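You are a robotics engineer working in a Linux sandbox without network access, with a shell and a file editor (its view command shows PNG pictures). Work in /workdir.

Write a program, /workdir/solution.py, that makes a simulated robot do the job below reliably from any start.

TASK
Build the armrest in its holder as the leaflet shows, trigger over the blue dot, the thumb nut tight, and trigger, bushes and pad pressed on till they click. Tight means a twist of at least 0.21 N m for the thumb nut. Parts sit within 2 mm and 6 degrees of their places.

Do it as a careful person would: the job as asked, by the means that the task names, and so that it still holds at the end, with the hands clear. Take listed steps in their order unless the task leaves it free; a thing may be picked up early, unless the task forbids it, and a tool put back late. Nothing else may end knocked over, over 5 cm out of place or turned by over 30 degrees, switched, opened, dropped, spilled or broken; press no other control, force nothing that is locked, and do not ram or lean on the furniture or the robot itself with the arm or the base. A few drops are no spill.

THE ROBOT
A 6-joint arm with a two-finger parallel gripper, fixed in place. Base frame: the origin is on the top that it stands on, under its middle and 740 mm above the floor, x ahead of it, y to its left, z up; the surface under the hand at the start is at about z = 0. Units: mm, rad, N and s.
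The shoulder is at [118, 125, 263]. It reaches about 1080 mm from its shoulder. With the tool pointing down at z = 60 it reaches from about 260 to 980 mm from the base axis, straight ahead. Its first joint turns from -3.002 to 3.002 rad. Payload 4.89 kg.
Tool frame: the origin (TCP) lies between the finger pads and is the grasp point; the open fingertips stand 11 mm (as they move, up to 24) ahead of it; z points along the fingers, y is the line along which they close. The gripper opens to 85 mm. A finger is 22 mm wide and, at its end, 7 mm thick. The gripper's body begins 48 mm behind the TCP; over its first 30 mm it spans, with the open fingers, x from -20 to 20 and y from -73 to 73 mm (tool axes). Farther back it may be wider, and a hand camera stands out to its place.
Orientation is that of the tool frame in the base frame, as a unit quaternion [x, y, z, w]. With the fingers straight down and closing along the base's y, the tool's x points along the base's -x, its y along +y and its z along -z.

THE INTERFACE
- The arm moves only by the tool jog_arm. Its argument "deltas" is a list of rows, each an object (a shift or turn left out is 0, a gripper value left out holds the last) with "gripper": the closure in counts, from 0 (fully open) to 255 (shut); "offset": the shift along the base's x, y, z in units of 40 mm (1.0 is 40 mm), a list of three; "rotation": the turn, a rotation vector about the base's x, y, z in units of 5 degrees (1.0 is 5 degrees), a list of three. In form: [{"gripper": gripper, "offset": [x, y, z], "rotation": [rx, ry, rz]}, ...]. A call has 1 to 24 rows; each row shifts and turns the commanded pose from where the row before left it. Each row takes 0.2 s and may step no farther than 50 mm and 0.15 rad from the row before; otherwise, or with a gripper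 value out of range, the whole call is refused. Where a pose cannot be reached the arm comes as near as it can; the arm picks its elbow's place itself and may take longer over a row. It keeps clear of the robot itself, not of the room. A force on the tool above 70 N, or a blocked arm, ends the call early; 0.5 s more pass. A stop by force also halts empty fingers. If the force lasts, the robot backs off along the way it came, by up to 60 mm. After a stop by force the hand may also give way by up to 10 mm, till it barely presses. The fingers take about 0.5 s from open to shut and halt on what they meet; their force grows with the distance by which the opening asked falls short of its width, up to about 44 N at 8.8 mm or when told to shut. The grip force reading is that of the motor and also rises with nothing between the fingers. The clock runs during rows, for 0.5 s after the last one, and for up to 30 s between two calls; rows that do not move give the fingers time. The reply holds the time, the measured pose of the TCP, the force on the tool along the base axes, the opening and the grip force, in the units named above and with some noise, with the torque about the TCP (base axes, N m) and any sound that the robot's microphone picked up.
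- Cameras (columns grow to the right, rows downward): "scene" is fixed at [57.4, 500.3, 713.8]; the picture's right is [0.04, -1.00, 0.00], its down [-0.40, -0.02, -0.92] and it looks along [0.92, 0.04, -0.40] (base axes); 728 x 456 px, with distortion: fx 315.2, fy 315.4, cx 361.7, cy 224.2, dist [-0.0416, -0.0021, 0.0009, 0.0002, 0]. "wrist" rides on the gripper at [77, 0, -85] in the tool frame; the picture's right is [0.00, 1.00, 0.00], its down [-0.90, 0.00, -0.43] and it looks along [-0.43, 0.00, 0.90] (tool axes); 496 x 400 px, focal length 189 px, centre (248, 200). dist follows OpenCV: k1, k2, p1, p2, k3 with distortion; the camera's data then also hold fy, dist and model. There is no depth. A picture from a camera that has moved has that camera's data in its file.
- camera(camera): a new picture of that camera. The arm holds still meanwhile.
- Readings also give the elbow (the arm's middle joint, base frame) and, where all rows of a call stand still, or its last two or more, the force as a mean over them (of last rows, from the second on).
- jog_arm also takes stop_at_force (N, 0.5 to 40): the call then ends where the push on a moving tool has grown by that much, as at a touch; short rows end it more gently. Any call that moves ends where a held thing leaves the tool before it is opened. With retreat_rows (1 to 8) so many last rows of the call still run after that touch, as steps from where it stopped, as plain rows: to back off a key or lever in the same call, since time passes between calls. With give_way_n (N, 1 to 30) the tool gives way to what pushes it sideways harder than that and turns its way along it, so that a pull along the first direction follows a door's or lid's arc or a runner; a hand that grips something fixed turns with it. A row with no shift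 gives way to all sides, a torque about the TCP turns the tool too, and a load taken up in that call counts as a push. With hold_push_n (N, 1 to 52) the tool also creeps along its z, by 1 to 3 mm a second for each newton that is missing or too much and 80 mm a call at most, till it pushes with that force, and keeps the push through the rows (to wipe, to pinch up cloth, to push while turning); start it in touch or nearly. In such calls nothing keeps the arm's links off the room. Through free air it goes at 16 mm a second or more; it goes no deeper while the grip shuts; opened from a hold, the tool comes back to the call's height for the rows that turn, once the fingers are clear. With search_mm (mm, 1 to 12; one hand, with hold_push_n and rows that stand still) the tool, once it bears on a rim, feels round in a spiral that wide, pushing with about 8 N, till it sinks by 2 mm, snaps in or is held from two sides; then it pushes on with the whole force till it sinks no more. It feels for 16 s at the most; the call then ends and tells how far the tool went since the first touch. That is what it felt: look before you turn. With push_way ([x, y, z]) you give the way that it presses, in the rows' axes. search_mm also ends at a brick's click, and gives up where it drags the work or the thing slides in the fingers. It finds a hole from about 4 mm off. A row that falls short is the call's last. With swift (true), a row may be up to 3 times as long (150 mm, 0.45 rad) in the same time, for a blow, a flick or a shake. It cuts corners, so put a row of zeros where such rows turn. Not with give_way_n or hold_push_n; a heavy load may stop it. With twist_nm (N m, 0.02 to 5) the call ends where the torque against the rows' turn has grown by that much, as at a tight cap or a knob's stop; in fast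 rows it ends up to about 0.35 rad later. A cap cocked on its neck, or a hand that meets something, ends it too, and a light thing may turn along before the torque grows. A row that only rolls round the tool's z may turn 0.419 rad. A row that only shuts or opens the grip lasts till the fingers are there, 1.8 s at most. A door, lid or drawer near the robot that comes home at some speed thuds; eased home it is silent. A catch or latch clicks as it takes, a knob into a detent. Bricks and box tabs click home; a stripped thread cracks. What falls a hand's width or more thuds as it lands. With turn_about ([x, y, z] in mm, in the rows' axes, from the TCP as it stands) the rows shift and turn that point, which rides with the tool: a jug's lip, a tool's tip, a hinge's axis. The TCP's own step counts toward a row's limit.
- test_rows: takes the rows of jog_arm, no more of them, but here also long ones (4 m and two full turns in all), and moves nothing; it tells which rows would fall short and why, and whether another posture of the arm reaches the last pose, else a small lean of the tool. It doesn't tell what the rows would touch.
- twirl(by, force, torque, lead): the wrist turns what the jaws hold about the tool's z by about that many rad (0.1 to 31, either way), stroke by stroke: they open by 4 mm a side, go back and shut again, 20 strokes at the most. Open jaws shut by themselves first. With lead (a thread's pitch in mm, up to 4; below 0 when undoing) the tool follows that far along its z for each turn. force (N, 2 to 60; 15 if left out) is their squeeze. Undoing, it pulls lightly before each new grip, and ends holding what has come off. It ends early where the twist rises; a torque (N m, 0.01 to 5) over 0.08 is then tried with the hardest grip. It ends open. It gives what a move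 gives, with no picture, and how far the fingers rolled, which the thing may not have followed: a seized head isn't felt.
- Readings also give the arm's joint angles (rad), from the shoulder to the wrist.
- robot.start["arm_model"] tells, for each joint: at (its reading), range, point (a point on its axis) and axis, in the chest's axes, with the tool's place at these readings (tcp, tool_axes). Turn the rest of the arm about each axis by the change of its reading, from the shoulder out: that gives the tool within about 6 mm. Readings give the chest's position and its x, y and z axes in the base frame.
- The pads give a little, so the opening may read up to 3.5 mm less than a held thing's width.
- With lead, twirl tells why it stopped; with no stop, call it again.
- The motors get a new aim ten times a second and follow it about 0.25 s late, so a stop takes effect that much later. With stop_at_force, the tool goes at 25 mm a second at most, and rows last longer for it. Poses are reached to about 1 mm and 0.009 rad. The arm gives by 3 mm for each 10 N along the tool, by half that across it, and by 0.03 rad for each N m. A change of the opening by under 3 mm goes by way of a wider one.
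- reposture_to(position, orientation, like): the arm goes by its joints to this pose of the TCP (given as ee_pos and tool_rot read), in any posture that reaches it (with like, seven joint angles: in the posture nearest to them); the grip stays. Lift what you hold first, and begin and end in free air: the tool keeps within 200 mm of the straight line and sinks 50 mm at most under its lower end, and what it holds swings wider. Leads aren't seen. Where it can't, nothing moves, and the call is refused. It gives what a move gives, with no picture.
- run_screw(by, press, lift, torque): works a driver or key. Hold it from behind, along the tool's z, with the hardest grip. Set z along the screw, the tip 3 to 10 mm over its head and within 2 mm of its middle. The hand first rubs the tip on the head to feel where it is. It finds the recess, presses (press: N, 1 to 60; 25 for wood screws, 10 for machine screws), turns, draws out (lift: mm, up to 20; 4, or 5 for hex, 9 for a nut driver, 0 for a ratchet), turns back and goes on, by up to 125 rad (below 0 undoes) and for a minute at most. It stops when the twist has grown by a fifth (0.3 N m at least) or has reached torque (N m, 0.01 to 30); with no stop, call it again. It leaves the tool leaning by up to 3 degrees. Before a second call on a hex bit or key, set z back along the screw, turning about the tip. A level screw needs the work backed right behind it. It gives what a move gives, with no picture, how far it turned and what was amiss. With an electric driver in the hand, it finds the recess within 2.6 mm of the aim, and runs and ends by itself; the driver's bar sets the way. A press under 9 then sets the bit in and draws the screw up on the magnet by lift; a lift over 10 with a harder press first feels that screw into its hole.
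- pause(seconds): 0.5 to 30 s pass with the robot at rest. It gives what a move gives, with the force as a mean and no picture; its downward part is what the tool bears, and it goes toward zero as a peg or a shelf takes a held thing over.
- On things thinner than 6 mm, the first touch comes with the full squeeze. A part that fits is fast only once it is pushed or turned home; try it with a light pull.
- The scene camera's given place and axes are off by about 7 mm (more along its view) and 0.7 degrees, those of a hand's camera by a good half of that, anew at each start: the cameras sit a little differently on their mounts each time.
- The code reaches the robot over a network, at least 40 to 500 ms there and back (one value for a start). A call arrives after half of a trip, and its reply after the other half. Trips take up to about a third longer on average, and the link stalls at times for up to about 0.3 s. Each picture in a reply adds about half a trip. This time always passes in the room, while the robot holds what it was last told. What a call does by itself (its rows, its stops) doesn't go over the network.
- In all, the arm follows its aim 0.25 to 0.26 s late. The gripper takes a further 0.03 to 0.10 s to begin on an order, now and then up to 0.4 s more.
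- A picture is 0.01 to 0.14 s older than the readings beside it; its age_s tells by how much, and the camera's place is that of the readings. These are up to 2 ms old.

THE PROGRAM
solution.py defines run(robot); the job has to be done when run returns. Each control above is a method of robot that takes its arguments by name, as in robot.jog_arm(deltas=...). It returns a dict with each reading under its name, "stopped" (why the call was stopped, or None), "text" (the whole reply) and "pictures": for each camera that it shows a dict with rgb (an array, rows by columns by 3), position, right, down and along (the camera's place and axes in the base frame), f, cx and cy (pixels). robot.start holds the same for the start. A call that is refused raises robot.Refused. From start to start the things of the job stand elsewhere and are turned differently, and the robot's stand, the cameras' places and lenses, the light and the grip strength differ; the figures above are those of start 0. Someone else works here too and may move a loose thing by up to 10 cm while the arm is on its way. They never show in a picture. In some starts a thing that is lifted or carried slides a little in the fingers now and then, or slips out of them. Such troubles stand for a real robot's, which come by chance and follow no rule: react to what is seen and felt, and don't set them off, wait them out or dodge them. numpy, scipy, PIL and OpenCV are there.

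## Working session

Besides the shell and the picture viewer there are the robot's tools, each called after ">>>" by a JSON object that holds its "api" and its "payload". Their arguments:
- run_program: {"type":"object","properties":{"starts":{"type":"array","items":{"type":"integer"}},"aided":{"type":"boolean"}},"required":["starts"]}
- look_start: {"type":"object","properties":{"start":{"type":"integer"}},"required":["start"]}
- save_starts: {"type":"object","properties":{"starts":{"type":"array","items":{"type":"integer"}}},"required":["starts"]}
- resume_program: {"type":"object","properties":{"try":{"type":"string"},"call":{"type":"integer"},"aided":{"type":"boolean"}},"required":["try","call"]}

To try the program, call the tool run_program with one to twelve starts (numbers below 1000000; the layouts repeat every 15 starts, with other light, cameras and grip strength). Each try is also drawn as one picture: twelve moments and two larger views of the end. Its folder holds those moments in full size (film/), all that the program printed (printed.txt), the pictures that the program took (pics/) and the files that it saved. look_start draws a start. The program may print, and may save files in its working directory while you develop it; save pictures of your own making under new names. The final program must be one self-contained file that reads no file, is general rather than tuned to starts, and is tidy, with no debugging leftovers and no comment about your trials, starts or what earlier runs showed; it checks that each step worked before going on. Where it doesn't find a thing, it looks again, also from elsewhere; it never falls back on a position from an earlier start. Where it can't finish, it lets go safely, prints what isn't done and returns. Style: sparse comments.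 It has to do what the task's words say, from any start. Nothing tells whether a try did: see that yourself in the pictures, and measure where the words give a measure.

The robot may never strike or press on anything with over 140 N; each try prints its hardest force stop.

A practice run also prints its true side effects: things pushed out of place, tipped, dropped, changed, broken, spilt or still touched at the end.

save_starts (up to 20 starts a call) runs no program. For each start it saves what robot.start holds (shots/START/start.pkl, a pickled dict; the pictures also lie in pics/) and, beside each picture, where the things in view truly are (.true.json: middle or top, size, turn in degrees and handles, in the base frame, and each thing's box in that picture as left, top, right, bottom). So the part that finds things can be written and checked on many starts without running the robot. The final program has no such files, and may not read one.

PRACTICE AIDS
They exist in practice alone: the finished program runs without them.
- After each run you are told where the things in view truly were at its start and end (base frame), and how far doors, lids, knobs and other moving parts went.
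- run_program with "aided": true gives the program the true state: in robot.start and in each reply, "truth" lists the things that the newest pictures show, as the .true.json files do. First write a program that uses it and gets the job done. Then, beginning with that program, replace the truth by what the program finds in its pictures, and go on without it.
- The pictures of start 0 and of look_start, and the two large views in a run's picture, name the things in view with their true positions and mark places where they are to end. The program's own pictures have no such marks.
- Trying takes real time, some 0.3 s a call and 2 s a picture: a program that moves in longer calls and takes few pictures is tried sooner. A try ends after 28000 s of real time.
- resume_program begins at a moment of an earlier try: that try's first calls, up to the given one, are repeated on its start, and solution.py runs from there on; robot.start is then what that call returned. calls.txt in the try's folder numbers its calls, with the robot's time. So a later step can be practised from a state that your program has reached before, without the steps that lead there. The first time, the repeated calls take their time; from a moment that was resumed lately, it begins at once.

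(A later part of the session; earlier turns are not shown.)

```bash
cd /workdir; cat src/e_find.py
```

```text
# ---------------------------------------------------------------- finding things

def seen_at(view, image, points):
    """A picture's values where it shows these points, and whether it shows them."""
    pixels = view.project(points)
    shown = view.shows(pixels)
    at = np.where(shown[..., None], pixels + 0.5, 0).astype(int)
    return image[at[..., 1], at[..., 0]], shown


class Table:
    """The rectangle of the green table top, as far as the pictures show it."""

    def __init__(self, views):
        x, y = np.meshgrid(np.arange(-600, 1800, 8.0), np.arange(-1500, 1500, 8.0))
        points, votes = np.dstack([x, y, 0 * x]), np.zeros(x.shape)
        for view in views:
            solid = ndimage.binary_opening(view.green, np.ones((5, 5)))
            values, shown = seen_at(view, solid, points)
            votes += shown * (values - 0.45)
        green = ndimage.binary_opening(votes > 0, iterations=2)
        labels, count = ndimage.label(ndimage.binary_closing(green, iterations=3))
        sizes = np.bincount(labels[green], minlength=count + 1)[1:]
        if not count or sizes.max() < 500:
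            raise Setback("the table is not in sight")
        keep = np.isin(labels, 1 + np.flatnonzero(sizes > 0.15 * sizes.max()))
        centre, size, angle = cv2.minAreaRect(points[keep][:, :2].astype(np.float32))
        self.pose, self.half = pose([*centre, 0], turn(Z * angle * DEG)), np.array(size) / 2

    def inset(self, points):
        """How far inside the table's outline each point lies."""
        return (self.half - np.abs(apply(inverse(self.pose), points)[..., :2])).min(-1)

    def grid(self, spacing):
        xs, ys = (np.arange(-int(h / spacing), int(h / spacing) + 1) * spacing for h in self.half)
        return apply(self.pose, at_height(np.array(list(itertools.product(xs, ys))), 0))

    def walls(self, views):
        """Planes beyond those edges of the table where no floor shows and the robot does not stand."""
        planes = []
        for axis, side in itertools.product((0, 1), (1, -1)):
            out, along = side * self.pose[:3, axis], self.pose[:3, 1 - axis]
            edge = self.pose[:3, 3] + out * self.half[axis]
            strip = np.array([edge + out * d + along * t * self.half[1 - axis]
                              for d in (90, 130, 170) for t in np.linspace(-0.9, 0.9, 30)])
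            dim = np.concatenate([values[shown] for values, shown in (seen_at(v, v.dim, strip) for v in views)])
            floor = len(dim) > 20 and dim.mean() > 0.4
            if not floor and (edge - SHOULDER) @ out > 200:
                planes.append([*-out, edge @ out + 15])
        return np.array(planes).reshape(-1, 4)


LIKELY, SURE = 0.45, 0.72

# Things whose outline and colour don't tell which way round they stand.
TWO_WAY = [HOLDER, PARTS_BOARD, SLEEVE_BOARD]

# Steel parts that may come to rest on other steel, where only edges tell them apart.
ALIKE_GROUND = {WASHER: [PLATE, HOLDER], COLUMN: [HOLDER]}

# How far a pixel of each of COLOURS speaks for a thing of some material.
LIKENESS = {
    "wood": [-1, 1, 0, 0.5, 0, 0, 0, -0.2, -0.2],
    "brass": [-0.4, -0.15, 1, -0.6, -0.6, -0.1, -0.2, -0.1, 0],
    "orange": [-1, -0.5, -1, 1, -1, -0.3, -0.5, -1, -1],
    "blue": [-1, -1, -1, -1, 1, -0.3, -0.5, -0.3, -1],
    "black": [-1, -1, -1, -1, -0.5, 1, 1, -0.2, -1],
    "steel": [-1, -0.7, -0.3, -0.3, -0.3, -0.2, 0.3, 1, 0.7],
    "white": [-1, -0.7, -1, -1, -1, -1, -1, 0.2, 1],
    "tin": [-1, -1, -1, -1, 1, 0, 0.3, 1, 1],
    "paper": [-1, -0.5, 0, 0, 0, 0.5, 0.8, 1, 1],
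}


def silhouette(view, thing):
    mask = np.zeros(view.hand.shape, np.uint8)
    for solid in thing.shape.solids:
        corners = apply(thing.pose, solid.corners)
        between = (corners[:, None] + np.linspace(0, 1, 9)[:, None, None, None] * (corners - corners[:, None]))
        points = between.reshape(-1, 3) if solid.radius > 100 else corners
        points = points[(points - view.eye) @ view.camera[:3, 2] > 20]
        if len(points):
            cv2.fillConvexPoly(mask, cv2.convexHull(np.round(view.project(points)).astype(np.int32)), 1)
    return cv2.dilate(mask, np.ones((3, 3), np.uint8)) > 0


def off_table(view, table):
    """The pixels whose rays miss the table."""
    u, v = np.meshgrid(*(np.arange(0, n, 4) + 1.5 - c for n, c in zip(view.size, view.centre)))
    rays = np.dstack([u, v, np.full(u.shape, view.f)]) @ view.camera[:3, :3].T
    ground = view.eye + rays * view.eye[2] / np.maximum(-rays[..., 2:], 1e-3)
    return np.kron(table.inset(ground) < 22, np.ones((4, 4), bool))[:view.size[1], :view.size[0]]


class Evidence:
    """What some pictures say for a thing of one colour, leaving out the given pixels."""

    def __init__(self, colour, views, masks):
        self.layers = []
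        for view, mask in zip(views, masks):
            values = np.array(LIKENESS[colour], np.float32)[view.colours]
            values = cv2.GaussianBlur(np.where(mask, np.minimum(values, 0) * (view.colours == 0), values), (0, 0), 0.7)
            shown = (view.hand == 0).astype(np.float32)
            lens = np.array([[view.f, 0, view.centre[0]], [0, view.f, view.centre[1]], [0, 0, 1]])
            self.layers.append((lens @ inverse(view.camera)[:3], cv2.merge([values * shown, shown])))

    def at(self, points):
        """A value from -1 to 1 for each point, with near pictures counting most."""
        count = points.size // 3
        flat = np.resize(points.astype(np.float32), (count // 256 + 1, 256, 3))
        total = np.zeros(flat.shape[:2] + (2,), np.float32)
        for matrix, image in self.layers:
            u, v, depth = cv2.split(cv2.transform(flat, matrix))
            scale = 1 / np.maximum(depth, 20)
            share = np.minimum(1.5, 300 * scale) * (depth > 20)
            total += cv2.remap(image, u * scale, v * scale, cv2.INTER_LINEAR) * cv2.merge([share, share])
        return (total[..., 0] / (total[..., 1] + 0.4)).ravel()[:count].reshape(points.shape[:-1])


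class Probe:
    """Points of a thing that must show its colour, and for some kinds points round it that must not."""

    def __init__(self, kind, T, count=45):
        thing = Thing(kind, T)
        low, high = thing.corners.min(0), thing.corners.max(0)
        steps = np.clip(np.sqrt(count * (high - low)[:2] / (high - low)[1::-1]).round(), 3, 20).astype(int)
        places = np.array(list(itertools.product(*[a + (b - a) * (np.arange(n) + 0.5) / n
                                                   for a, b, n in zip(low, high, steps)])))
        places = places + 0.7 * (places - (low + high)[:2] / 2) / steps
        bottom, top = thing.span(places)
        hit = top > bottom
        mirrors = kind.colour in ("steel", "wood", "paper")
        shares = [1.0] if mirrors else [0.2, 0.5] if kind is PLUNGER else [0.15, 1.0]
        inside = apply(inverse(T), np.vstack([np.column_stack([places[hit], (1 - k) * bottom[hit] + k * top[hit]])
                                              for k in shares]))
        around = np.zeros((0, 3))
        if kind in (RING, WASHER):
            inside = inside[norm(inside[:, :2]) > 4.5]
            around = at_height(circle(kind.shape.high[0] + 5, count=12), kind.shape.middle[2])
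        if kind is LEAFLET:
            around = np.array([[x, -108, 0] for x in range(-200, 201, 40)]
                              + [[x, y, 1.7 * (y + 96)] for x in (-225, 225) for y in (-96, -85, -74, -63)])
        share = 0.7 if len(around) else 1.0
        self.points = np.vstack([inside, around])
        self.weights = np.r_[np.full(len(inside), share / len(inside)), np.full(len(around), share - 1) / len(around)]

    def score(self, evidence, places, R):
        return evidence.at(places[:, None] + self.points @ np.swapaxes(R, -1, -2)) @ self.weights


def floors(room, kind, spots):
    """The spots at each height at which a thing of this kind might lie."""
    if kind not in PARTS:
        return spots
    tops = np.max([0 * spots[:, 2]] + [thing.span(spots)[1] for thing in room.things if thing.built_in], 0)
    on_armrest = (spots + tops[:, None] * Z)[tops > 0]
    return np.concatenate([spots + Z * lift for lift in (0, BOARD_TOP, PEG_TOP)] + [on_armrest])


def rough_poses(kind, evidence, room, centre, radius):
    """Poses from a lattice that suit the colours best, as (score, pose, probe)."""
    found, table = [], room.table
    alike = kind.reversible or kind in TWO_FACED
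    for rest in (rest for rest in kind.rests if not alike or rest[2, 2] > -0.99):
        probe, extent = Probe(kind, rest), np.ptp(apply(rest, kind.shape.corners), axis=0)
        spots = table.grid(np.clip(0.25 * extent[:2].min(), 4, 30))
        near = (norm(spots[:, :2] - centre[:2]) < radius) & ((norm(spots) < 1300) | (kind not in PARTS))
        spots = floors(room, kind, spots[near])
        lying = apply(rest, probe.points)
        values = evidence.at(spots + Z * np.median(lying[norm(lying[:, :2]) < 0.4 * extent[:2].max(), 2]))
        if kind in (RING, WASHER):
            spots = spots[values > -0.6]
            values = np.concatenate([probe.score(evidence, some + rest[:3, 3], rest[:3, :3])
                                     for some in np.array_split(spots, 1 + len(spots) // 5000)])
        best = np.argsort(-values)[:250 if extent.max() < 60 else 500]
        spots = spots[best[values[best] > -0.1]]
        upright = abs(rest[2, 2]) > 0.99
        half = (kind.symmetry == 2 or kind in TWO_WAY) and upright or alike and abs(rest[2, 2]) < 0.01
        yaws = range(0, 180 if half else 360, 10 if extent.max() > 60 else 30) if kind.symmetry or not upright else [0]
        for yaw in yaws if len(spots) else []:
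            T = pose(R=table.pose[:3, :3] @ turn(Z * yaw * DEG)) @ rest
            scores = probe.score(evidence, spots + T[:3, 3], T[:3, :3])
            if kind is LEAFLET:
                scores -= table.inset(spots[:, None] + apply(T, kind.shape.corners)).min(1) < -30
            found += [(scores[k], shifted(T, spots[k]), probe) for k in np.argsort(-scores)[:25]]
    return sorted(found, key=lambda entry: -entry[0])


def slanted_poses(kind, evidence, near):
    """The same at any slant round one place, for a part that lies across other things."""
    shape, rng, size, margin = kind.shape, np.random.default_rng(0), 81, 25
    step, cells = shape.radius / 18, np.moveaxis(np.indices([size] * 3), 0, -1)
    grid = near + step * (cells - size // 2)
    values = np.where(grid[..., 2] > -step, evidence.at(grid), -1).astype(np.float32)
    points = rng.uniform(shape.low, shape.high, (3000, 3))
    points = points[shape.contains(points)][:90]
    core, strides, inner = points.mean(0), np.array([size * size, size, 1]), np.s_[margin:-margin:2]
    spots = cells[inner, inner, inner].reshape(-1, 3) @ strides
    spots = spots[np.argsort(-ndimage.gaussian_filter(values, 2.5).ravel()[spots])[:150]]
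    found = []
    for R in Rotation.from_quat(rng.standard_normal((3000 if kind.symmetry else 300, 4))).as_matrix():
        offsets = np.round((points - core) @ R.T / step).clip(-margin, margin).astype(int) @ strides
        scores = values.ravel()[spots[:, None] + offsets].mean(1)
        found.append((scores.max(), pose(grid.reshape(-1, 3)[spots[scores.argmax()]] - R @ core, R)))
    return [(score, T, Probe(kind, T)) for score, T in sorted(found, key=lambda entry: -entry[0])[:60]]


def perched_poses(base, known, centre, radius):
    """Poses in which the washer could rest on a thing, flat or leaning on what stands there."""
    corner = base.corners.min(0) - 30
    cells = np.moveaxis(np.indices(np.ptp(base.corners, axis=0)[:2].astype(int) + 60), 0, -1)
    places = cells.reshape(-1, 2) + corner[:2]
    ground = np.max([np.where(low < base.middle[2] + 20, high, 0).clip(0)
                     for low, high in (thing.span(places) for thing in known)], 0)
    spots = np.flatnonzero((base.span(places)[1] > 0) & (norm(places - centre[:2]) < radius)
                           & (cells.sum(2).ravel() % 2 == 0))
    face, found = at_height(np.vstack([circle(11.5, count=20), circle(8.5, count=14), circle(5.5, count=8)]), 0), []
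    for tilt, heading in [(0, 0)] + list(itertools.product(range(12, 75, 12), range(0, 360, 15))):
        R = turn(Z * heading * DEG) @ turn(Y * tilt * DEG)
        points = face @ R.T
        heights = ground[spots[:, None] + np.round(points[:, :2]).astype(int) @ [cells.shape[1], 1]] - points[:, 2]
        borne = (heights > heights.max(1, keepdims=True) - 2.5) @ (points[:, :2] @ circle(1, count=8).T > -1.5)
        found.append(np.tile(pose(R=R), (borne.all(1).sum(), 1, 1)))
        found[-1][:, :3, 3] = np.column_stack([places[spots], heights.max(1)])[borne.all(1)]
    return np.concatenate(found)


def wedged_poses(holder, count=6000):
    """Random poses of the column part way into the holder's socket."""
    rng, poses = np.random.default_rng(0), np.tile(np.eye(4), (count, 1, 1))
    poses[:, :3, :3] = Rotation.from_rotvec(rng.normal(0, [6, 6, 2], (count, 3)) * DEG).as_matrix()
    poses[:, :3, 3] = rng.normal(Z * SOCKET_TOP, 1, (count, 3)) - poses[:, :3, 2] * rng.uniform(0, 32, (count, 1))
    return holder.pose @ poses


class Edges:
    """The edges in a picture that no known thing explains."""

    def __init__(self, view, known):
        dx, dy = (cv2.Sobel(view.smooth, cv2.CV_32F, *order) / 8 for order in [(1, 0), (0, 1)])
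        doubled = np.dstack([(dx * dx - dy * dy).sum(2), 2 * (dx * dy).sum(2)])
        explained = view.hand.copy()
        for thing in known:
            index, points = edge_points(thing, view, known)
            ends = points[:, None] + [[-2], [2]] * (thing.shape.tangents[index] @ thing.pose[:3, :3].T)[:, None]
            cv2.polylines(explained, np.round(view.project(ends)).astype(np.int32), False, 1, 2)
        self.view, self.free = view, np.float32(explained == 0)
        strength = np.clip(np.sqrt(norm(doubled) / (view.smooth.mean(2) + 10)) / 1.3 - 0.2, 0, 1) * self.free
        self.image = cv2.GaussianBlur((unit(doubled) * strength[..., None]).astype(np.float32), (0, 0), 1.2)
        self.image[[0, -1]] = self.image[:, [0, -1]] = 0

    def along(self, points, tangents):
        """How well edges run along the tangents at these points, all in the camera's frame."""
        flat = points[..., :2] / np.maximum(points[..., 2:], 5)
        u, v = np.moveaxis(tangents[..., :2] - flat * tangents[..., 2:], -1, 0)
        cosine, sine = np.moveaxis(sample(self.image, self.view.centre + self.view.f * flat), -1, 0)
        return (cosine * (v * v - u * u) - sine * 2 * u * v) / (np.hypot(u, v) + 1e-6)

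    def scores(self, shape, poses):
        """For many poses at once, how well a shape's edges lie along these."""
        some, scores = np.s_[::1 + len(shape.points) // 100], []
        for T in np.array_split(inverse(self.view.camera) @ poses, 1 + len(poses) // 2000):
            points, tangents, n1, n2 = (v[some] @ np.swapaxes(T[:, :3, :3], 1, 2)
                                        for v in (shape.points, shape.tangents, shape.n1, shape.n2))
            points += T[:, None, :3, 3]
            front1, front2 = (np.einsum("ijk,ijk->ij", points, n) < 0 for n in (n1, n2))
            shown = (front1 != front2) | shape.sharp[some] & front1
            scores.append((self.along(points, tangents) * shown) @ shape.weights[some])
        return np.concatenate(scores)

    def lines(self):
        """The rays through both ends of each long straight edge."""
        view = self.view
        found = cv2.createLineSegmentDetector().detect(np.ascontiguousarray(view.rgb[..., 1]))[0]
        ends = np.zeros((1, 2, 2)) if found is None else found.reshape(-1, 2, 2)
        free = sample(self.free, np.linspace(ends[:, 0], ends[:, 1], 9, axis=1)).mean(1)
        ends = ends[(free > 0.5) & (norm(ends[:, 0] - ends[:, 1]) > 16)]
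        return np.dstack([ends - view.centre, np.full((len(ends), 2), view.f)]) @ view.camera[:3, :3].T


def straight_edges(pictures, centre, radius, count=25):
    """Both ends of the straight edges in space, up to the column's length, that the pictures bear out best."""
    found = [np.zeros((0, 2, 3))]
    for one, other in itertools.permutations(pictures, 2):
        planes = np.cross(other.lines[:, 0], other.lines[:, 1])
        depths = planes @ (other.view.eye - one.view.eye) / (one.lines @ planes.T + 1e-9)
        found.append((one.view.eye + depths.swapaxes(1, 2)[..., None] * one.lines[:, None]).reshape(-1, 2, 3))
    ends = np.concatenate(found)
    length, middle = norm(ends[:, 1] - ends[:, 0]), ends.mean(1)
    ends = ends[(length > 40) & (length < 130) & (ends[..., 2] > -3).all(1) & (ends[..., 2] < 170).all(1)
                & (norm((middle - centre)[:, :2]) < radius + 40) & (norm(middle) < 1300)][:20000]
    if not len(ends):
        return []
    lines = [apply(inverse(edges.view.camera), np.linspace(ends[:, 0], ends[:, 1], 24, axis=1)) for edges in pictures]
    scores = sum(edges.along(line, line[:, -1:] - line[:, :1]).mean(1) for edges, line in zip(pictures, lines))
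    scores, best = scores * norm(ends[:, 1] - ends[:, 0]), []
    while len(best) < count and scores.max() > 0:
        best.append(ends[scores.argmax()])
        scores[line_distance(ends, *best[-1]).max(1) < 4] = 0
    return best


def column_poses_along(edges):
    """Poses in which one of the column's long edges runs along one of these."""
    corner, poses = pose([-22, -9.6, -60]), [np.zeros((0, 4, 4))]
    rolls = np.array([pose(R=turn(Z * roll * DEG)) @ corner for roll in range(0, 360, 10)])
    for (a, b), side, share in itertools.product(edges, (1, -1), (-1, -0.5, 0, 0.5, 1)):
        middle = (a + b) / 2 + share * unit(b - a) * (120 - norm(b - a)) / 2
        poses.append(pose(middle, turn_between(Z, side * unit(b - a))) @ rolls)
    poses = np.concatenate(poses)
    return poses[(poses[:, 2, :3] @ COLUMN.shape.corners.T).min(1) + poses[:, 2, 3] > -4]


def polish(kind, T, probe, evidence, slanted):
    """Nudges a pose to where the colours fit best. Of parts that rest on a floor, only low ones are taken to tilt."""
    rng, middle, extent = np.random.default_rng(0), probe.points.mean(0), np.ptp(apply(T, kind.shape.corners), axis=0)
    reach, loose = np.clip(0.1 * kind.shape.radius, 2, 14), kind in PARTS
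    tilt = 8 * DEG * (slanted or loose and extent[2] < 1.4 * extent[:2].min())
    mean, sigma, centre = np.zeros(6), np.array([reach, reach, 4 * loose, tilt, tilt, 7 * DEG]), apply(T, middle)
    for _ in range(7):
        steps = mean + sigma * rng.standard_normal((90, 6))
        turns = Rotation.from_rotvec(steps[:, 3:]).as_matrix() @ T[:3, :3]
        scores = probe.score(evidence, centre + steps[:, :3] - turns @ middle, turns)
        elite = steps[np.argsort(0.05 * norm(steps[:, 3:5]) - scores)[:12]]
        mean, sigma = elite.mean(0), 0.3 * sigma + 0.8 * elite.std(0)
    return shifted(turned(T, mean[3:], centre), mean[:3])


def best_views(views, thing, count):
    worth = [view.shows(view.project(thing.corners)).mean() / norm(view.eye - thing.middle) for view in views]
    return [views[k] for k in np.argsort(worth)[::-1][:count] if worth[k] > 0]


def reaches_for(thing, views):
    """How far to look for edges in each round of a fit, in pixels."""
    scale = np.mean([view.f / norm(view.eye - thing.middle) for view in views] or [0])
    first = np.clip(scale * (40 if thing.kind is LEAFLET else 10 if thing.shape.radius > 80 else 4), 3, 12)
    return tuple(np.round(2 * np.geomspace(first, 2, 3 + (first > 5))) / 2)


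def ball_vote(thing, views, others):
    """From -1 to 1: whether a plunger's ends show as they should, the ball grey and the other end brass."""
    votes, weights = [0], [1e-6]
    for view, (z, side) in itertools.product(views, [(12.8, 1), (0, -1)]):
        points = apply(thing.pose, at_height(circle(1.3, count=8), z))
        (warm, shown), ray = seen_at(view, view.warm, points), view.eye - points[0]
        hidden = any(other.hides(points, view.eye).any() for other in in_front(thing, view, others))
        if shown.all() and not hidden and side * thing.up @ unit(ray) > 0.15:
            votes.append(side * (1 - 2 * warm.mean()))
            weights.append(side * thing.up @ unit(ray) / (ray @ ray))
    return np.average(votes, weights=weights)


class Finder:
    """Searches some pictures for one thing after another."""

    def __init__(self, views, room, ignore=()):
        self.views, self.room, self.known = views, room, []
        self.beyond = [off_table(view, room.table) for view in views]
        self.taken = [np.zeros_like(mask) for mask in self.beyond]
        self.boards = [np.zeros_like(mask) for mask in self.beyond]
        self.evidence = functools.lru_cache(1)(self.gather)
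        for thing in [room.stand] + room.things:
            if thing not in ignore:
                self.explain(thing)

    def explain(self, thing):
        """Marks the pixels that a known thing accounts for."""
        self.known.append(thing)
        alike = (np.array(LIKENESS[thing.kind.colour]) > 0) | (thing.kind in BYSTANDERS + [STAND])
        for view, mask in zip(self.views, self.boards if thing.kind in BOARDS else self.taken):
            mask |= silhouette(view, thing) & alike[view.colours]
        self.evidence.cache_clear()

    def gather(self, colour):
        grey = colour in ("black", "steel", "white", "tin")
        return Evidence(colour, self.views, [taken | beyond & grey | board & (colour == "wood") for taken, beyond, board
                                             in zip(self.taken, self.beyond, self.boards)])

    def unlikely(self, thing):
        """A penalty for a thing that floats, or is sunk into something."""
        points = apply(thing.pose, thing.shape.points)
        gaps = np.min([points[:, 2]] + [other.distance(points).clip(0 if thing.kind is COLUMN and other.kind is HOLDER
                                                                    else -25) for other in self.known], 0)
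        sunk = np.mean(gaps < -1.5) * (thing.kind in (RING, WASHER)) + 0.3 * (points[:, 2].min() < -12)
        return (np.clip(0.03 * (abs(gaps.min()) - 4), 0, 0.3) + sunk) * (thing.kind in PARTS)

    def judge(self, kind, T):
        """Fits a thing to the edges, from a first guess, and returns it with its merit."""
        thing = Thing(kind, T)
        near = best_views(self.views, thing, 6)
        reaches = reaches_for(thing, near)
        if kind in PARTS:
            support = fit_lying(thing, near, reaches, self.known)
        else:
            fit([thing], near, reaches, LEVEL, self.known)
            support = edge_support(thing, near, self.known)
        over = Thing(kind, thing.pose @ kind.flip)
        if kind in SLABS + [PLUNGER] and support > 0.25:
            other = fit_lying(over, near, reaches[-2:], self.known)
            lead = ball_vote(over, near, self.known) - ball_vote(thing, near, self.known) if kind is PLUNGER else 0
            likeliest(thing, [thing.pose, over.pose] if abs(lead) < 0.7 else [(over if lead > 0 else thing).pose], near,
                      self.known)
            support = max(support, other)
        if kind in TWO_FACED and over.up[2] > 0.5:
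            thing = over
        T = thing.pose
        colour = Probe(kind, T).score(self.evidence(kind.colour), T[None, :3, 3], T[:3, :3])[0]
        if any(other.kind in ALIKE_GROUND.get(kind, []) and other.distance(thing.corners).min() < 3
               for other in self.known):
            colour = max(colour, 0.5)
        return thing, 0.5 * colour + support + 0.08 * (thing.up[2] > 0.9) - self.unlikely(thing)

    def best_of(self, kind, rough, tries, slanted=False):
        found, tried = [(None, 0.0)], []
        for score, T, probe in rough:
            middle = apply(T, kind.shape.middle)
            if len(tried) >= tries or score < rough[0][0] - 0.45:
                break
            if any(norm(middle - other) < 0.5 * kind.shape.radius and angle_between(T[2, :3], R[2]) < 0.3
                   and (kind.symmetry == 0 or angle_between(T[0, :3], R[0]) < 0.6) for other, R in tried):
                continue
            tried.append((middle, T[:3, :3]))
            T = polish(kind, T, probe, self.evidence(kind.colour), slanted)
            found += [self.judge(kind, guess) for guess in ([T, T @ HALF_TURN] if kind in TWO_WAY else [T])]
        return max(found, key=lambda entry: entry[1])

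    def search(self, kind, centre=np.zeros(3), radius=np.inf, tries=6):
        """The thing of this kind that the pictures bear out best, if any, and its merit."""
        evidence = self.evidence(kind.colour)
        found = [self.best_of(kind, rough_poses(kind, evidence, self.room, centre, radius), tries)]
        thing, merit = found[0]
        if kind in PARTS and 0.2 < merit < SURE + 0.1:
            found.append(self.shaken(*self.best_of(kind, slanted_poses(kind, evidence, thing.middle), 10, True)))
        if kind in ALIKE_GROUND and merit < SURE + 0.2:
            found += self.by_edges(kind, centre, radius)
        return max(found, key=lambda entry: entry[1])

    def by_edges(self, kind, centre, radius):
        """The best fits, with their merits, of a steel part whose colour does not stand out."""
        pictures = {view: Edges(view, self.known) for view in self.views}
        found = []
        for base in (thing for thing in self.known if thing.kind in ALIKE_GROUND[kind]):
            poses = wedged_poses(base) if kind is COLUMN else perched_poses(base, self.known, centre, radius)
            poses = poses[norm(poses[:, :2, 3] - centre[:2]) < radius]
            found += self.best_by_edges(kind, poses, [pictures[view] for view in best_views(self.views, base, 4)])
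        if kind is COLUMN:
            poses = column_poses_along(straight_edges(pictures.values(), centre, radius))
            found += self.best_by_edges(kind, poses, pictures.values())
        return found

    def best_by_edges(self, kind, poses, pictures):
        if not (len(poses) and pictures):
            return []
        scores, found = sum(edges.scores(kind.shape, poses) for edges in pictures), []
        middles = spread(poses, kind.shape.middle[None])[:, 0]
        for _ in range(6):
            best = scores.argmax()
            found.append(self.judge(kind, poses[best]))
            alike = norm(np.cross(poses[:, :3, 2], poses[best, :3, 2])) * kind.shape.radius < 4
            scores[alike & (norm(middles - middles[best]) < 4)] = -np.inf
        return found

    def shaken(self, thing, merit):
        """Fits again from random places near the best one so far, since a fit may catch on the wrong edges."""
        rng = np.random.default_rng(0)
        for _ in range(16):
            if not 0.35 < merit < SURE + 0.15:
                break
            shift, rotation = rng.normal(0, [[0.04 * thing.shape.radius], [6 * DEG]], (2, 3))
            trial = Thing(thing.kind, shifted(turned(thing.pose, rotation, thing.middle), shift))
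            near = best_views(self.views, trial, 4)
            fit([trial], near, [1.5 * reaches_for(trial, near)[0]] * 2, FREE, self.known)
            thing, merit = max((thing, merit), self.judge(thing.kind, trial.pose), key=lambda entry: entry[1])
        return thing, merit
```

```bash
cd /workdir; cat src/h_worker.py
```

```text
# ---------------------------------------------------------------- looking and handling

TALLEST_PART = 135.0
SURVEY_ORDER = [LEAFLET, CARTON, TIN, PAD, SLEEVE, HOLDER, PLATE, COLUMN,
                RING, BUSH, BUSH, NUT, TRIGGER, PLUNGER, PLUNGER, WASHER]


class Worker:
    def __init__(self, robot):
        self.robot, self.arm = robot, Arm(robot)
        self.room, self.lens = Room(), Lens()
        self.load = self.plan = self.gripped = None
        self.lost_at, self.touched = {}, False

    def go(self, goal):
        path = plan_path(self.room, self.arm.tool, goal, self.arm.width, self.load)
        if path is None:
            raise Setback("there is no clear way for the arm")
        if not self.arm.run(self.arm.rows_through(path)):
            self.check_grip()
            raise Setback("the arm was stopped on its way: " + self.arm.stopped)
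        self.check_grip()

    def rise(self, height):
        q = raised(self.arm.tool, height)
        if self.arm.place[2] < height and q is not None:
            self.go(arm_chain(q)[0])

    def look(self):
        return View(self.arm.picture(), self.lens, self.arm.width)

    def look_from(self, tools):
        views = []
        for tool in tools:
            try:
                self.go(tool)
            except Setback:
                if self.arm.stopped:
                    self.arm.relax()
                continue
            views.append(self.look())
            self.watch(views[-1:], STRAYS)
        return views

    def look_around(self, target, distance, count, earlier=()):
        """Adds pictures of a point to the earlier ones till there are so many."""
        if self.arm.counts:
            self.open_wide()
        views = list(earlier)
        for _ in range(2):
            rays = [unit(view.eye - target) for view in views]
            views += self.look_from(plan_views(self.room, self.arm.tool, target, distance, count - len(views),
                                               self.arm.width, rays))
            if len(views) == count:
                break
            distance += 60
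        if len(views) < 2:
            raise Setback("there is no room to look")
        return views

    def open_wide(self):
        for back in (0, 20, 45):
            tool = backed(self.arm.tool, back)
            if self.room.hand_gap(tool[None], WIDE)[0] > 6:
                self.arm.counts = 0
                self.arm.move(tool, step=20)
                return

    def tour(self, points, height, farthest, count, inset=-50.0):
        room = self.room
        return self.look_from(plan_survey(room, self.arm.tool, points, height, farthest, count, self.arm.width, inset))

    def overview(self):
        """Finds the table and the walls from high up."""
        arm, room, first = self.arm, self.room, self.robot.start["pictures"]
        views = [View(first["wrist"], self.lens, arm.width), View(first["scene"], Lens(), None)]
        room.table, room.unknown_below = Table(views), 270.0
        spots = room.table.grid(40.0)
        awkward = np.abs(norm(spots - SHOULDER * X) - 560) + 2 * np.maximum(0, 280 - room.table.inset(spots))
        arm.shift(Z * max(0, 330 - arm.place[2]))
        arm.shift(spots[awkward.argmin()] + 400 * Z - arm.place)
        views.append(self.look())
        room.table = Table(views)
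        room.walls = room.table.walls(views)
        high = views[2:] + self.tour(room.table.grid(50.0), 580, 1300, 4, inset=110.0)
        room.table = Table(high if len(high) > 2 else views)
        room.walls = room.table.walls(high if len(high) > 2 else views)
        return high

    def clutter(self, views):
        """The places on the table that no picture shows to be bare."""
        room = self.room
        spots = room.table.grid(20.0)
        spots = spots[(room.table.inset(spots) > 70) & (norm(spots) < 1200)]
        seen = [seen_at(view, ndimage.binary_erosion(view.green, np.ones((7, 7))), spots) for view in views]
        spots = spots[~np.any([green & shown for green, shown in seen], 0)]
        for thing in room.things + [room.stand]:
            spots = spots[thing.distance(spots + Z * (70 if thing is room.stand else 1)) > 15]
        return spots

    def survey(self):
        """Finds all that stands on the table, and learns how the hand camera really sits."""
        room, doubtful = self.room, []

        def enter(finder, kind):
            thing, merit = finder.search(kind)
            if merit > LIKELY:
                room.things.append(thing)
                finder.explain(thing)
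                if merit < SURE and kind in PARTS:
                    doubtful.append(thing)

        views = self.overview()
        enter(Finder(views, room), LEAFLET)
        room.unknown_below = TALLEST_PART
        views += self.tour(self.clutter(views), 265, 560, 11)
        for kind in BOARDS:
            enter(Finder(views, room), kind)
            fit(room.loose(BOARDS), views, (10, 6, 4, 3, 2, 2), LEVEL, room.things, self.lens)
        room.things = room.loose(BOARDS)
        finder = Finder(views, room)
        for kind in SURVEY_ORDER:
            enter(finder, kind)
        holder = room.one(HOLDER) or self.seek(HOLDER)
        room.unknown_below = 0.0
        close = self.look_around(holder.middle, 190, 4)
        fit([holder] + room.loose(BOARDS), views + close, (5, 3, 2, 2), LEVEL, room.things, self.lens)
        self.watch(close, PARTS)
        for thing in room.loose():
            if thing in doubtful or holder.distance(thing.corners, 70.0).min() < 60:
                if not self.recognise(thing) and thing in doubtful:
                    room.things.remove(thing)
        return close

    def watch(self, views, kinds, skip=None):
        """Keeps the places of loose things up to date with what new pictures show of them."""
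        room = self.room
        for thing in room.loose(kinds):
            near = [view for view in views if norm(view.eye - thing.middle) < min(650, 25 * thing.shape.radius)]
            found, total = edge_tally(thing, near, room.things)
            if thing is skip or total < 25 or found > 0.55 * total:
                continue
            first = thing.pose
            if len(near) > 1 and thing.kind in PARTS:
                fit_lying(thing, near, reaches_for(thing, near), room.things)
            else:
                fit([thing], near, (8, 5, 3, 2), LEVEL, room.things)
            if edge_support(thing, near, room.things) > max(0.4, found / total + 0.05):
                continue
            thing.pose = first
            if found < 0.2 * total:
                moved, merit = Finder(near, room, [thing]).search(thing.kind, thing.middle, 130, 3)
                if merit > SURE + 0.1:
                    thing.pose = moved.pose

    def look_at(self, thing, count=2, earlier=()):
        return self.look_around(thing.middle, 115 + 0.6 * thing.shape.radius, count, earlier)

    def recognise(self, thing):
        """Fits a thing to close pictures, however it lies there, and returns them if it is in them.
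        Two pictures may deceive, so more are taken if the fit is weak or the thing seems to lean."""
        kind, first, views = thing.kind, thing.pose, []
        for count in (2, 4):
            views = self.look_at(thing, count, views)
            self.watch(views, PARTS, thing)
            finder = Finder(views, self.room, [thing])
            found = [finder.judge(kind, thing.pose), finder.search(kind, thing.middle, 15 + 0.3 * kind.shape.radius, 4)]
            if max(merit for _, merit in found) < SURE + 0.1:
                found.append(finder.search(kind, thing.middle, 140))
            best, merit = max(found, key=lambda entry: entry[1])
            if merit < LIKELY:
                break
            thing.pose = best.pose @ kind.flip if kind in TWO_FACED and best.up @ first[:3, 2] < -0.5 else best.pose
            if merit > SURE + 0.1 and min(abs(abs(thing.up[2]) - abs(rest[2, 2])) for rest in kind.rests) < 0.003:
                break
        if merit < SURE:
            thing.pose = first
        return views if merit >= SURE else []

    def study(self, thing):
        """Takes close pictures of a loose part to learn its exact pose, and returns them."""
        for _ in range(3):
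            last = thing.middle
            views = self.recognise(thing)
            if not views:
                self.lose(thing, last)
                break
            if norm(thing.middle - last) < 30 or len(views) > 2 and norm(thing.middle - views[-1].eye) < 170:
                return views
        raise Setback(f"the {thing.kind.name} is not where it was")

    def lose(self, thing, place):
        self.room.things.remove(thing)
        self.lost_at[thing.kind] = place * [1, 1, 0]

    def seek(self, kind):
        """Looks for a thing where it was last, then round there, on the armrest, and all over the table."""
        room, place = self.room, self.lost_at.get(kind)
        floor = min(TALLEST_PART, 25 + 2 * kind.shape.radius)
        spots = room.table.grid(40.0)
        rounds = [lambda: self.tour(spots[norm(spots) < 1200], 265, 560, 14)]
        if place is not None:
            rounds[:0] = [lambda: self.look_around(place, floor + 190, 3),
                          lambda: self.tour(spots[norm(spots - place) < 300], 265, 560, 6)]
        if any(thing.built_in for thing in room.things):
            top = room.one(HOLDER).pose[:3, 3] + Z * max(thing.corners[:, 2].max() for thing in room.things
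                                                         if thing.built_in)
            near = place is not None and norm((top - place)[:2]) < 120
            rounds.insert(0 if near else -1, lambda: self.look_around(top - 15 * Z, floor + 150, 3))
        for look in rounds:
            self.rise(floor + 90)
            room.unknown_below = floor
            try:
                views = look()
            except Setback:
                continue
            finally:
                room.unknown_below = 0.0
            thing = self.pick_out(kind, Finder(views, room))
            if thing:
                self.lost_at.pop(kind, None)
                return thing
        raise Setback(f"the {kind.name} is not to be found")

    def pick_out(self, kind, finder):
        """Takes a closer look at what seems to be a thing of this kind, and enters it if it is one."""
        for _ in range(3):
            thing, merit = finder.search(kind)
            if merit < LIKELY:
                break
            self.room.things.append(thing)
            with contextlib.suppress(Setback):
                if self.recognise(thing):
                    return thing
            self.room.things.remove(thing)
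            finder.explain(thing)
        return None

    def take(self, thing, plan, views):
        """Grips a part, after a last look at it."""
        arm, room, grip = self.arm, self.room, plan.grip
        thing.pose = plan.start
        thing.grips_tried.append(grip)
        self.go(backed(thing.pose @ grip.pose, 35))
        arm.open_to(plan.opening)
        view = self.look()
        found, total = edge_tally(thing, [view], room.things)
        if total > 25 and found < 0.15 * total:
            raise Setback(f"the {thing.kind.name} has moved")
        fit([thing], views + [view], (2.5, 2), stiffness([2, 2, 0.1], [0.1, 0.1, 2]), room.things)
        tool = thing.pose @ grip.pose
        arm.move(backed(tool, 30), rest=1)
        arm.move(backed(tool, 2), step=5, stop_at_force=6)
        if norm(arm.place - tool[:3, 3]) > 4.5:
            arm.move(backed(tool, 35), step=12)
            raise Setback(f"the fingers met something on the way to the {thing.kind.name}")
        arm.settle(tool)
        if np.ptp(thing.corners[:, 2]) < 5 and room.hand_gap(tool[None], grip.width, [thing])[0] < 1.5:
            arm.open_to(grip.width + 6)
            arm.rest(4, hold_push_n=4)
        held = grip.squared(inverse(arm.tool) @ thing.pose)
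        arm.open_to(0)
        arm.rest(2)
        if not -4.5 < arm.width - grip.width < 2.5 + 0.02 * grip.width:
            arm.open_to(plan.opening)
            arm.move(backed(tool, 35), step=12)
            raise Setback(f"the fingers missed the {thing.kind.name}")
        self.load, self.plan, self.gripped, self.touched = (thing, held), plan, held, False

    def comes_free(self, height):
        """Lifts the held part, but puts it back if it is fast on the armrest, whose weight then tells."""
        arm, thing, start = self.arm, self.load[0], self.arm.tool
        on_armrest = thing.middle[2] > 100
        lifted = arm.shift(height * Z, step=8, stop_at_force=20)
        self.check_grip()
        if not on_armrest or lifted and arm.rest(4) and -arm.force[2] < WEIGHTS.get(thing.kind, 0.3) + 1:
            return True
        arm.move(start, step=4, stop_at_force=10)
        self.check_grip()
        return False

    def lift(self):
        if not self.comes_free(25.0):
            self.let_go()
            raise Setback("a part is stuck in the wrong place")
        self.draw_in()

    def draw_in(self):
        """Brings a far part low and straight toward the base, where it stays within reach should it fall."""
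        arm, outward = self.arm, (self.load[0].middle - SHOULDER) * [1, 1, 0]
        lengths = np.arange(norm(outward) - 780, 70, -50)
        for length, height, veer in itertools.product(lengths, (0, 25, 60), (0, -25, 25)):
            top, step = shifted(arm.tool, height * Z), turn(Z * veer * DEG) @ unit(outward) * -length
            way = np.array([shifted(top, t * step) for t in np.linspace(0, 1, 20)])
            if self.room.gap(way, arm.width, self.load, 8.0).min() > 6:
                arm.run(arm.rows_through([top, way[-1]], step=30))
                return self.check_grip()

    def check_grip(self):
        if self.load:
            thing, held = self.load
            thing.pose = self.arm.tool @ held
            if "left the tool" in (self.arm.stopped or "") or self.arm.width < 0.5 * self.plan.grip.width:
                self.load = None
                self.lose(thing, thing.middle)
                raise Setback(f"the {thing.kind.name} slipped out of the fingers")

    def check_load(self):
        """Sees how the part now sits between the fingers. It may have slid down or swung the way
        that its weight pulls; if it has touched something, it may have swung either way or been pushed up."""
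        self.check_grip()
        (thing, held), view = self.load, self.look()
        closing = view.tool[:3, 1]
        across = unit(np.cross(closing, Z))
        axes = np.column_stack([across, closing, np.cross(across, closing)])
        first, found, grip = view.tool @ held, [], self.plan.grip
        levers = [np.cross(thing.shape.middle - grip.point, -T[2, :3]) @ grip.pose[:3, 1] * (thing.kind in WEIGHTS)
                  for T in (self.plan.start, first)]
        swings = [side * angle for side in (-1, 1) for angle in (5, 12, 22, 35, 50)
                  if self.touched or max(side * lever for lever in levers) > 8]

        def attempt(start, slide=0, swing=0):
            thing.pose = shifted(turned(start, closing * swing * DEG, apply(start, grip.point)), -Z * slide)
            shifts = [2 if swing else 0.3, 0.1, 3 if slide or swing else 0.3]
            fit([thing], [view], (4, 3, 2), stiffness(shifts, [0.2, 5 if swing else 1, 0.3], axes), self.room.things)
            doubt = 0.06 * bool(found) + 0.003 * abs(slide) + 0.002 * abs(swing)
            found.append((edge_support(thing, [view], self.room.things) - doubt, thing.pose))

        attempt(first)
        attempt(view.tool @ self.gripped)
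        for slide in [3, 7, 11, 16] + [-4] * (self.touched and thing.kind is not PAD):
            attempt(first, slide)
        if max(merit for merit, _ in found) < 0.36:
            for slide, swing in itertools.product((0, 6, 13), swings):
                attempt(first, slide, swing)
        thing.pose = max(found, key=lambda entry: entry[0])[1]
        if norm(thing.corners - apply(first, thing.shape.corners)).max() < 2.2:
            thing.pose = found[0][1]
        self.load = thing, inverse(view.tool) @ thing.pose
        return view

    def holds_at(self, goal):
        """Whether the held part is close to a pose, whatever its height."""
        thing = self.load[0]
        off = norm((thing.corners - apply(goal, thing.shape.corners))[:, :2]).max()
        return off < 8 and norm(turn_of(thing.pose[:3, :3] @ goal[:3, :3].T)) < 7 * DEG

    def carry(self, goal):
        """Brings the held part to a pose, and returns a picture of it there."""
        for _ in range(3):
            self.go(goal @ inverse(self.load[1]))
            view = self.check_load()
            if self.holds_at(goal):
                return view
        raise Setback(f"the {self.load[0].kind.name} does not stay put in the fingers")

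    def let_go(self):
        arm, (thing, held) = self.arm, self.load
        arm.relax()
        thing.pose, self.load = arm.tool @ held, None
        arm.open_to(self.plan.release)
        if topples(self.plan.grip, thing.pose):
            arm.open_to(WIDE)
            arm.move(backed(arm.tool, 1.3 * thing.shape.radius), step=12, rest=3)
        else:
            arm.move(backed(arm.tool, 35), step=12)

    def put_down(self, goal):
        self.carry(shifted(goal, HOVER * Z))
        self.arm.move(shifted(goal, 12 * Z) @ inverse(self.load[1]), rest=1)
        self.arm.shift(-15 * Z, step=3, stop_at_force=4)
        self.check_grip()
        thing = self.load[0]
        self.let_go()
        if thing.kind in SLABS and thing.up[2] > 0.2:
            thing.pose = tipped_over(thing)
        thing.moves += 1
        thing.grips_tried.clear()

    def set_aside(self, thing, views=None, depth=0):
        """Puts a part down in the open, or works toward that; tells whether anything could be done."""
        views = views or self.study(thing)
        plan = plan_aside(self.room, thing)
        if plan is None:
            return (self.clear_way(thing, thing.middle, lambda room: plan_aside(room, thing), depth)
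                    or self.push(thing, plan_drag(self.room, thing))
                    or self.clear_way(thing, thing.middle, lambda room: plan_drag(room, thing), depth)
                    or self.push(thing, plan_sweep(self.room, thing)))
        self.take(thing, plan, views)
        self.lift()
        self.put_down(plan.goal)
        return True

    def push(self, thing, ends):
        """Moves a part with the shut fingers, which go between these two poses."""
        arm = self.arm
        if ends:
            arm.open_to(0)
            self.go(shifted(ends[0], 20 * Z))
            arm.move(ends[0], step=3, stop_at_force=2)
            arm.move(ends[1], step=5, stop_at_force=25 if thing.kind in WEIGHTS else 8)
            thing.pose = shifted(thing.pose, 0.5 * (arm.place - ends[0][:3, 3]) * [1, 1, 0])
            thing.grips_tried.clear()
            arm.relax()
            arm.shift(45 * Z, step=12, stop_at_force=8)
            self.study(thing)
        return bool(ends)

    def clear_way(self, thing, place, planner, depth=0):
        """Sets aside the part near this place without which there would be a plan, if there is one."""
        near = [other for other in self.room.loose() if other is not thing and other.distance(place[None], 200.0) < 130]
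        near.sort(key=lambda other: other.distance(place[None], 200.0)[0])
        for gone in [[other] for other in near] + [near] if near and depth < 2 else []:
            if planner(self.room.changed(without=gone)):
                return self.set_aside(gone[0], depth=depth + 1)
        return False
```

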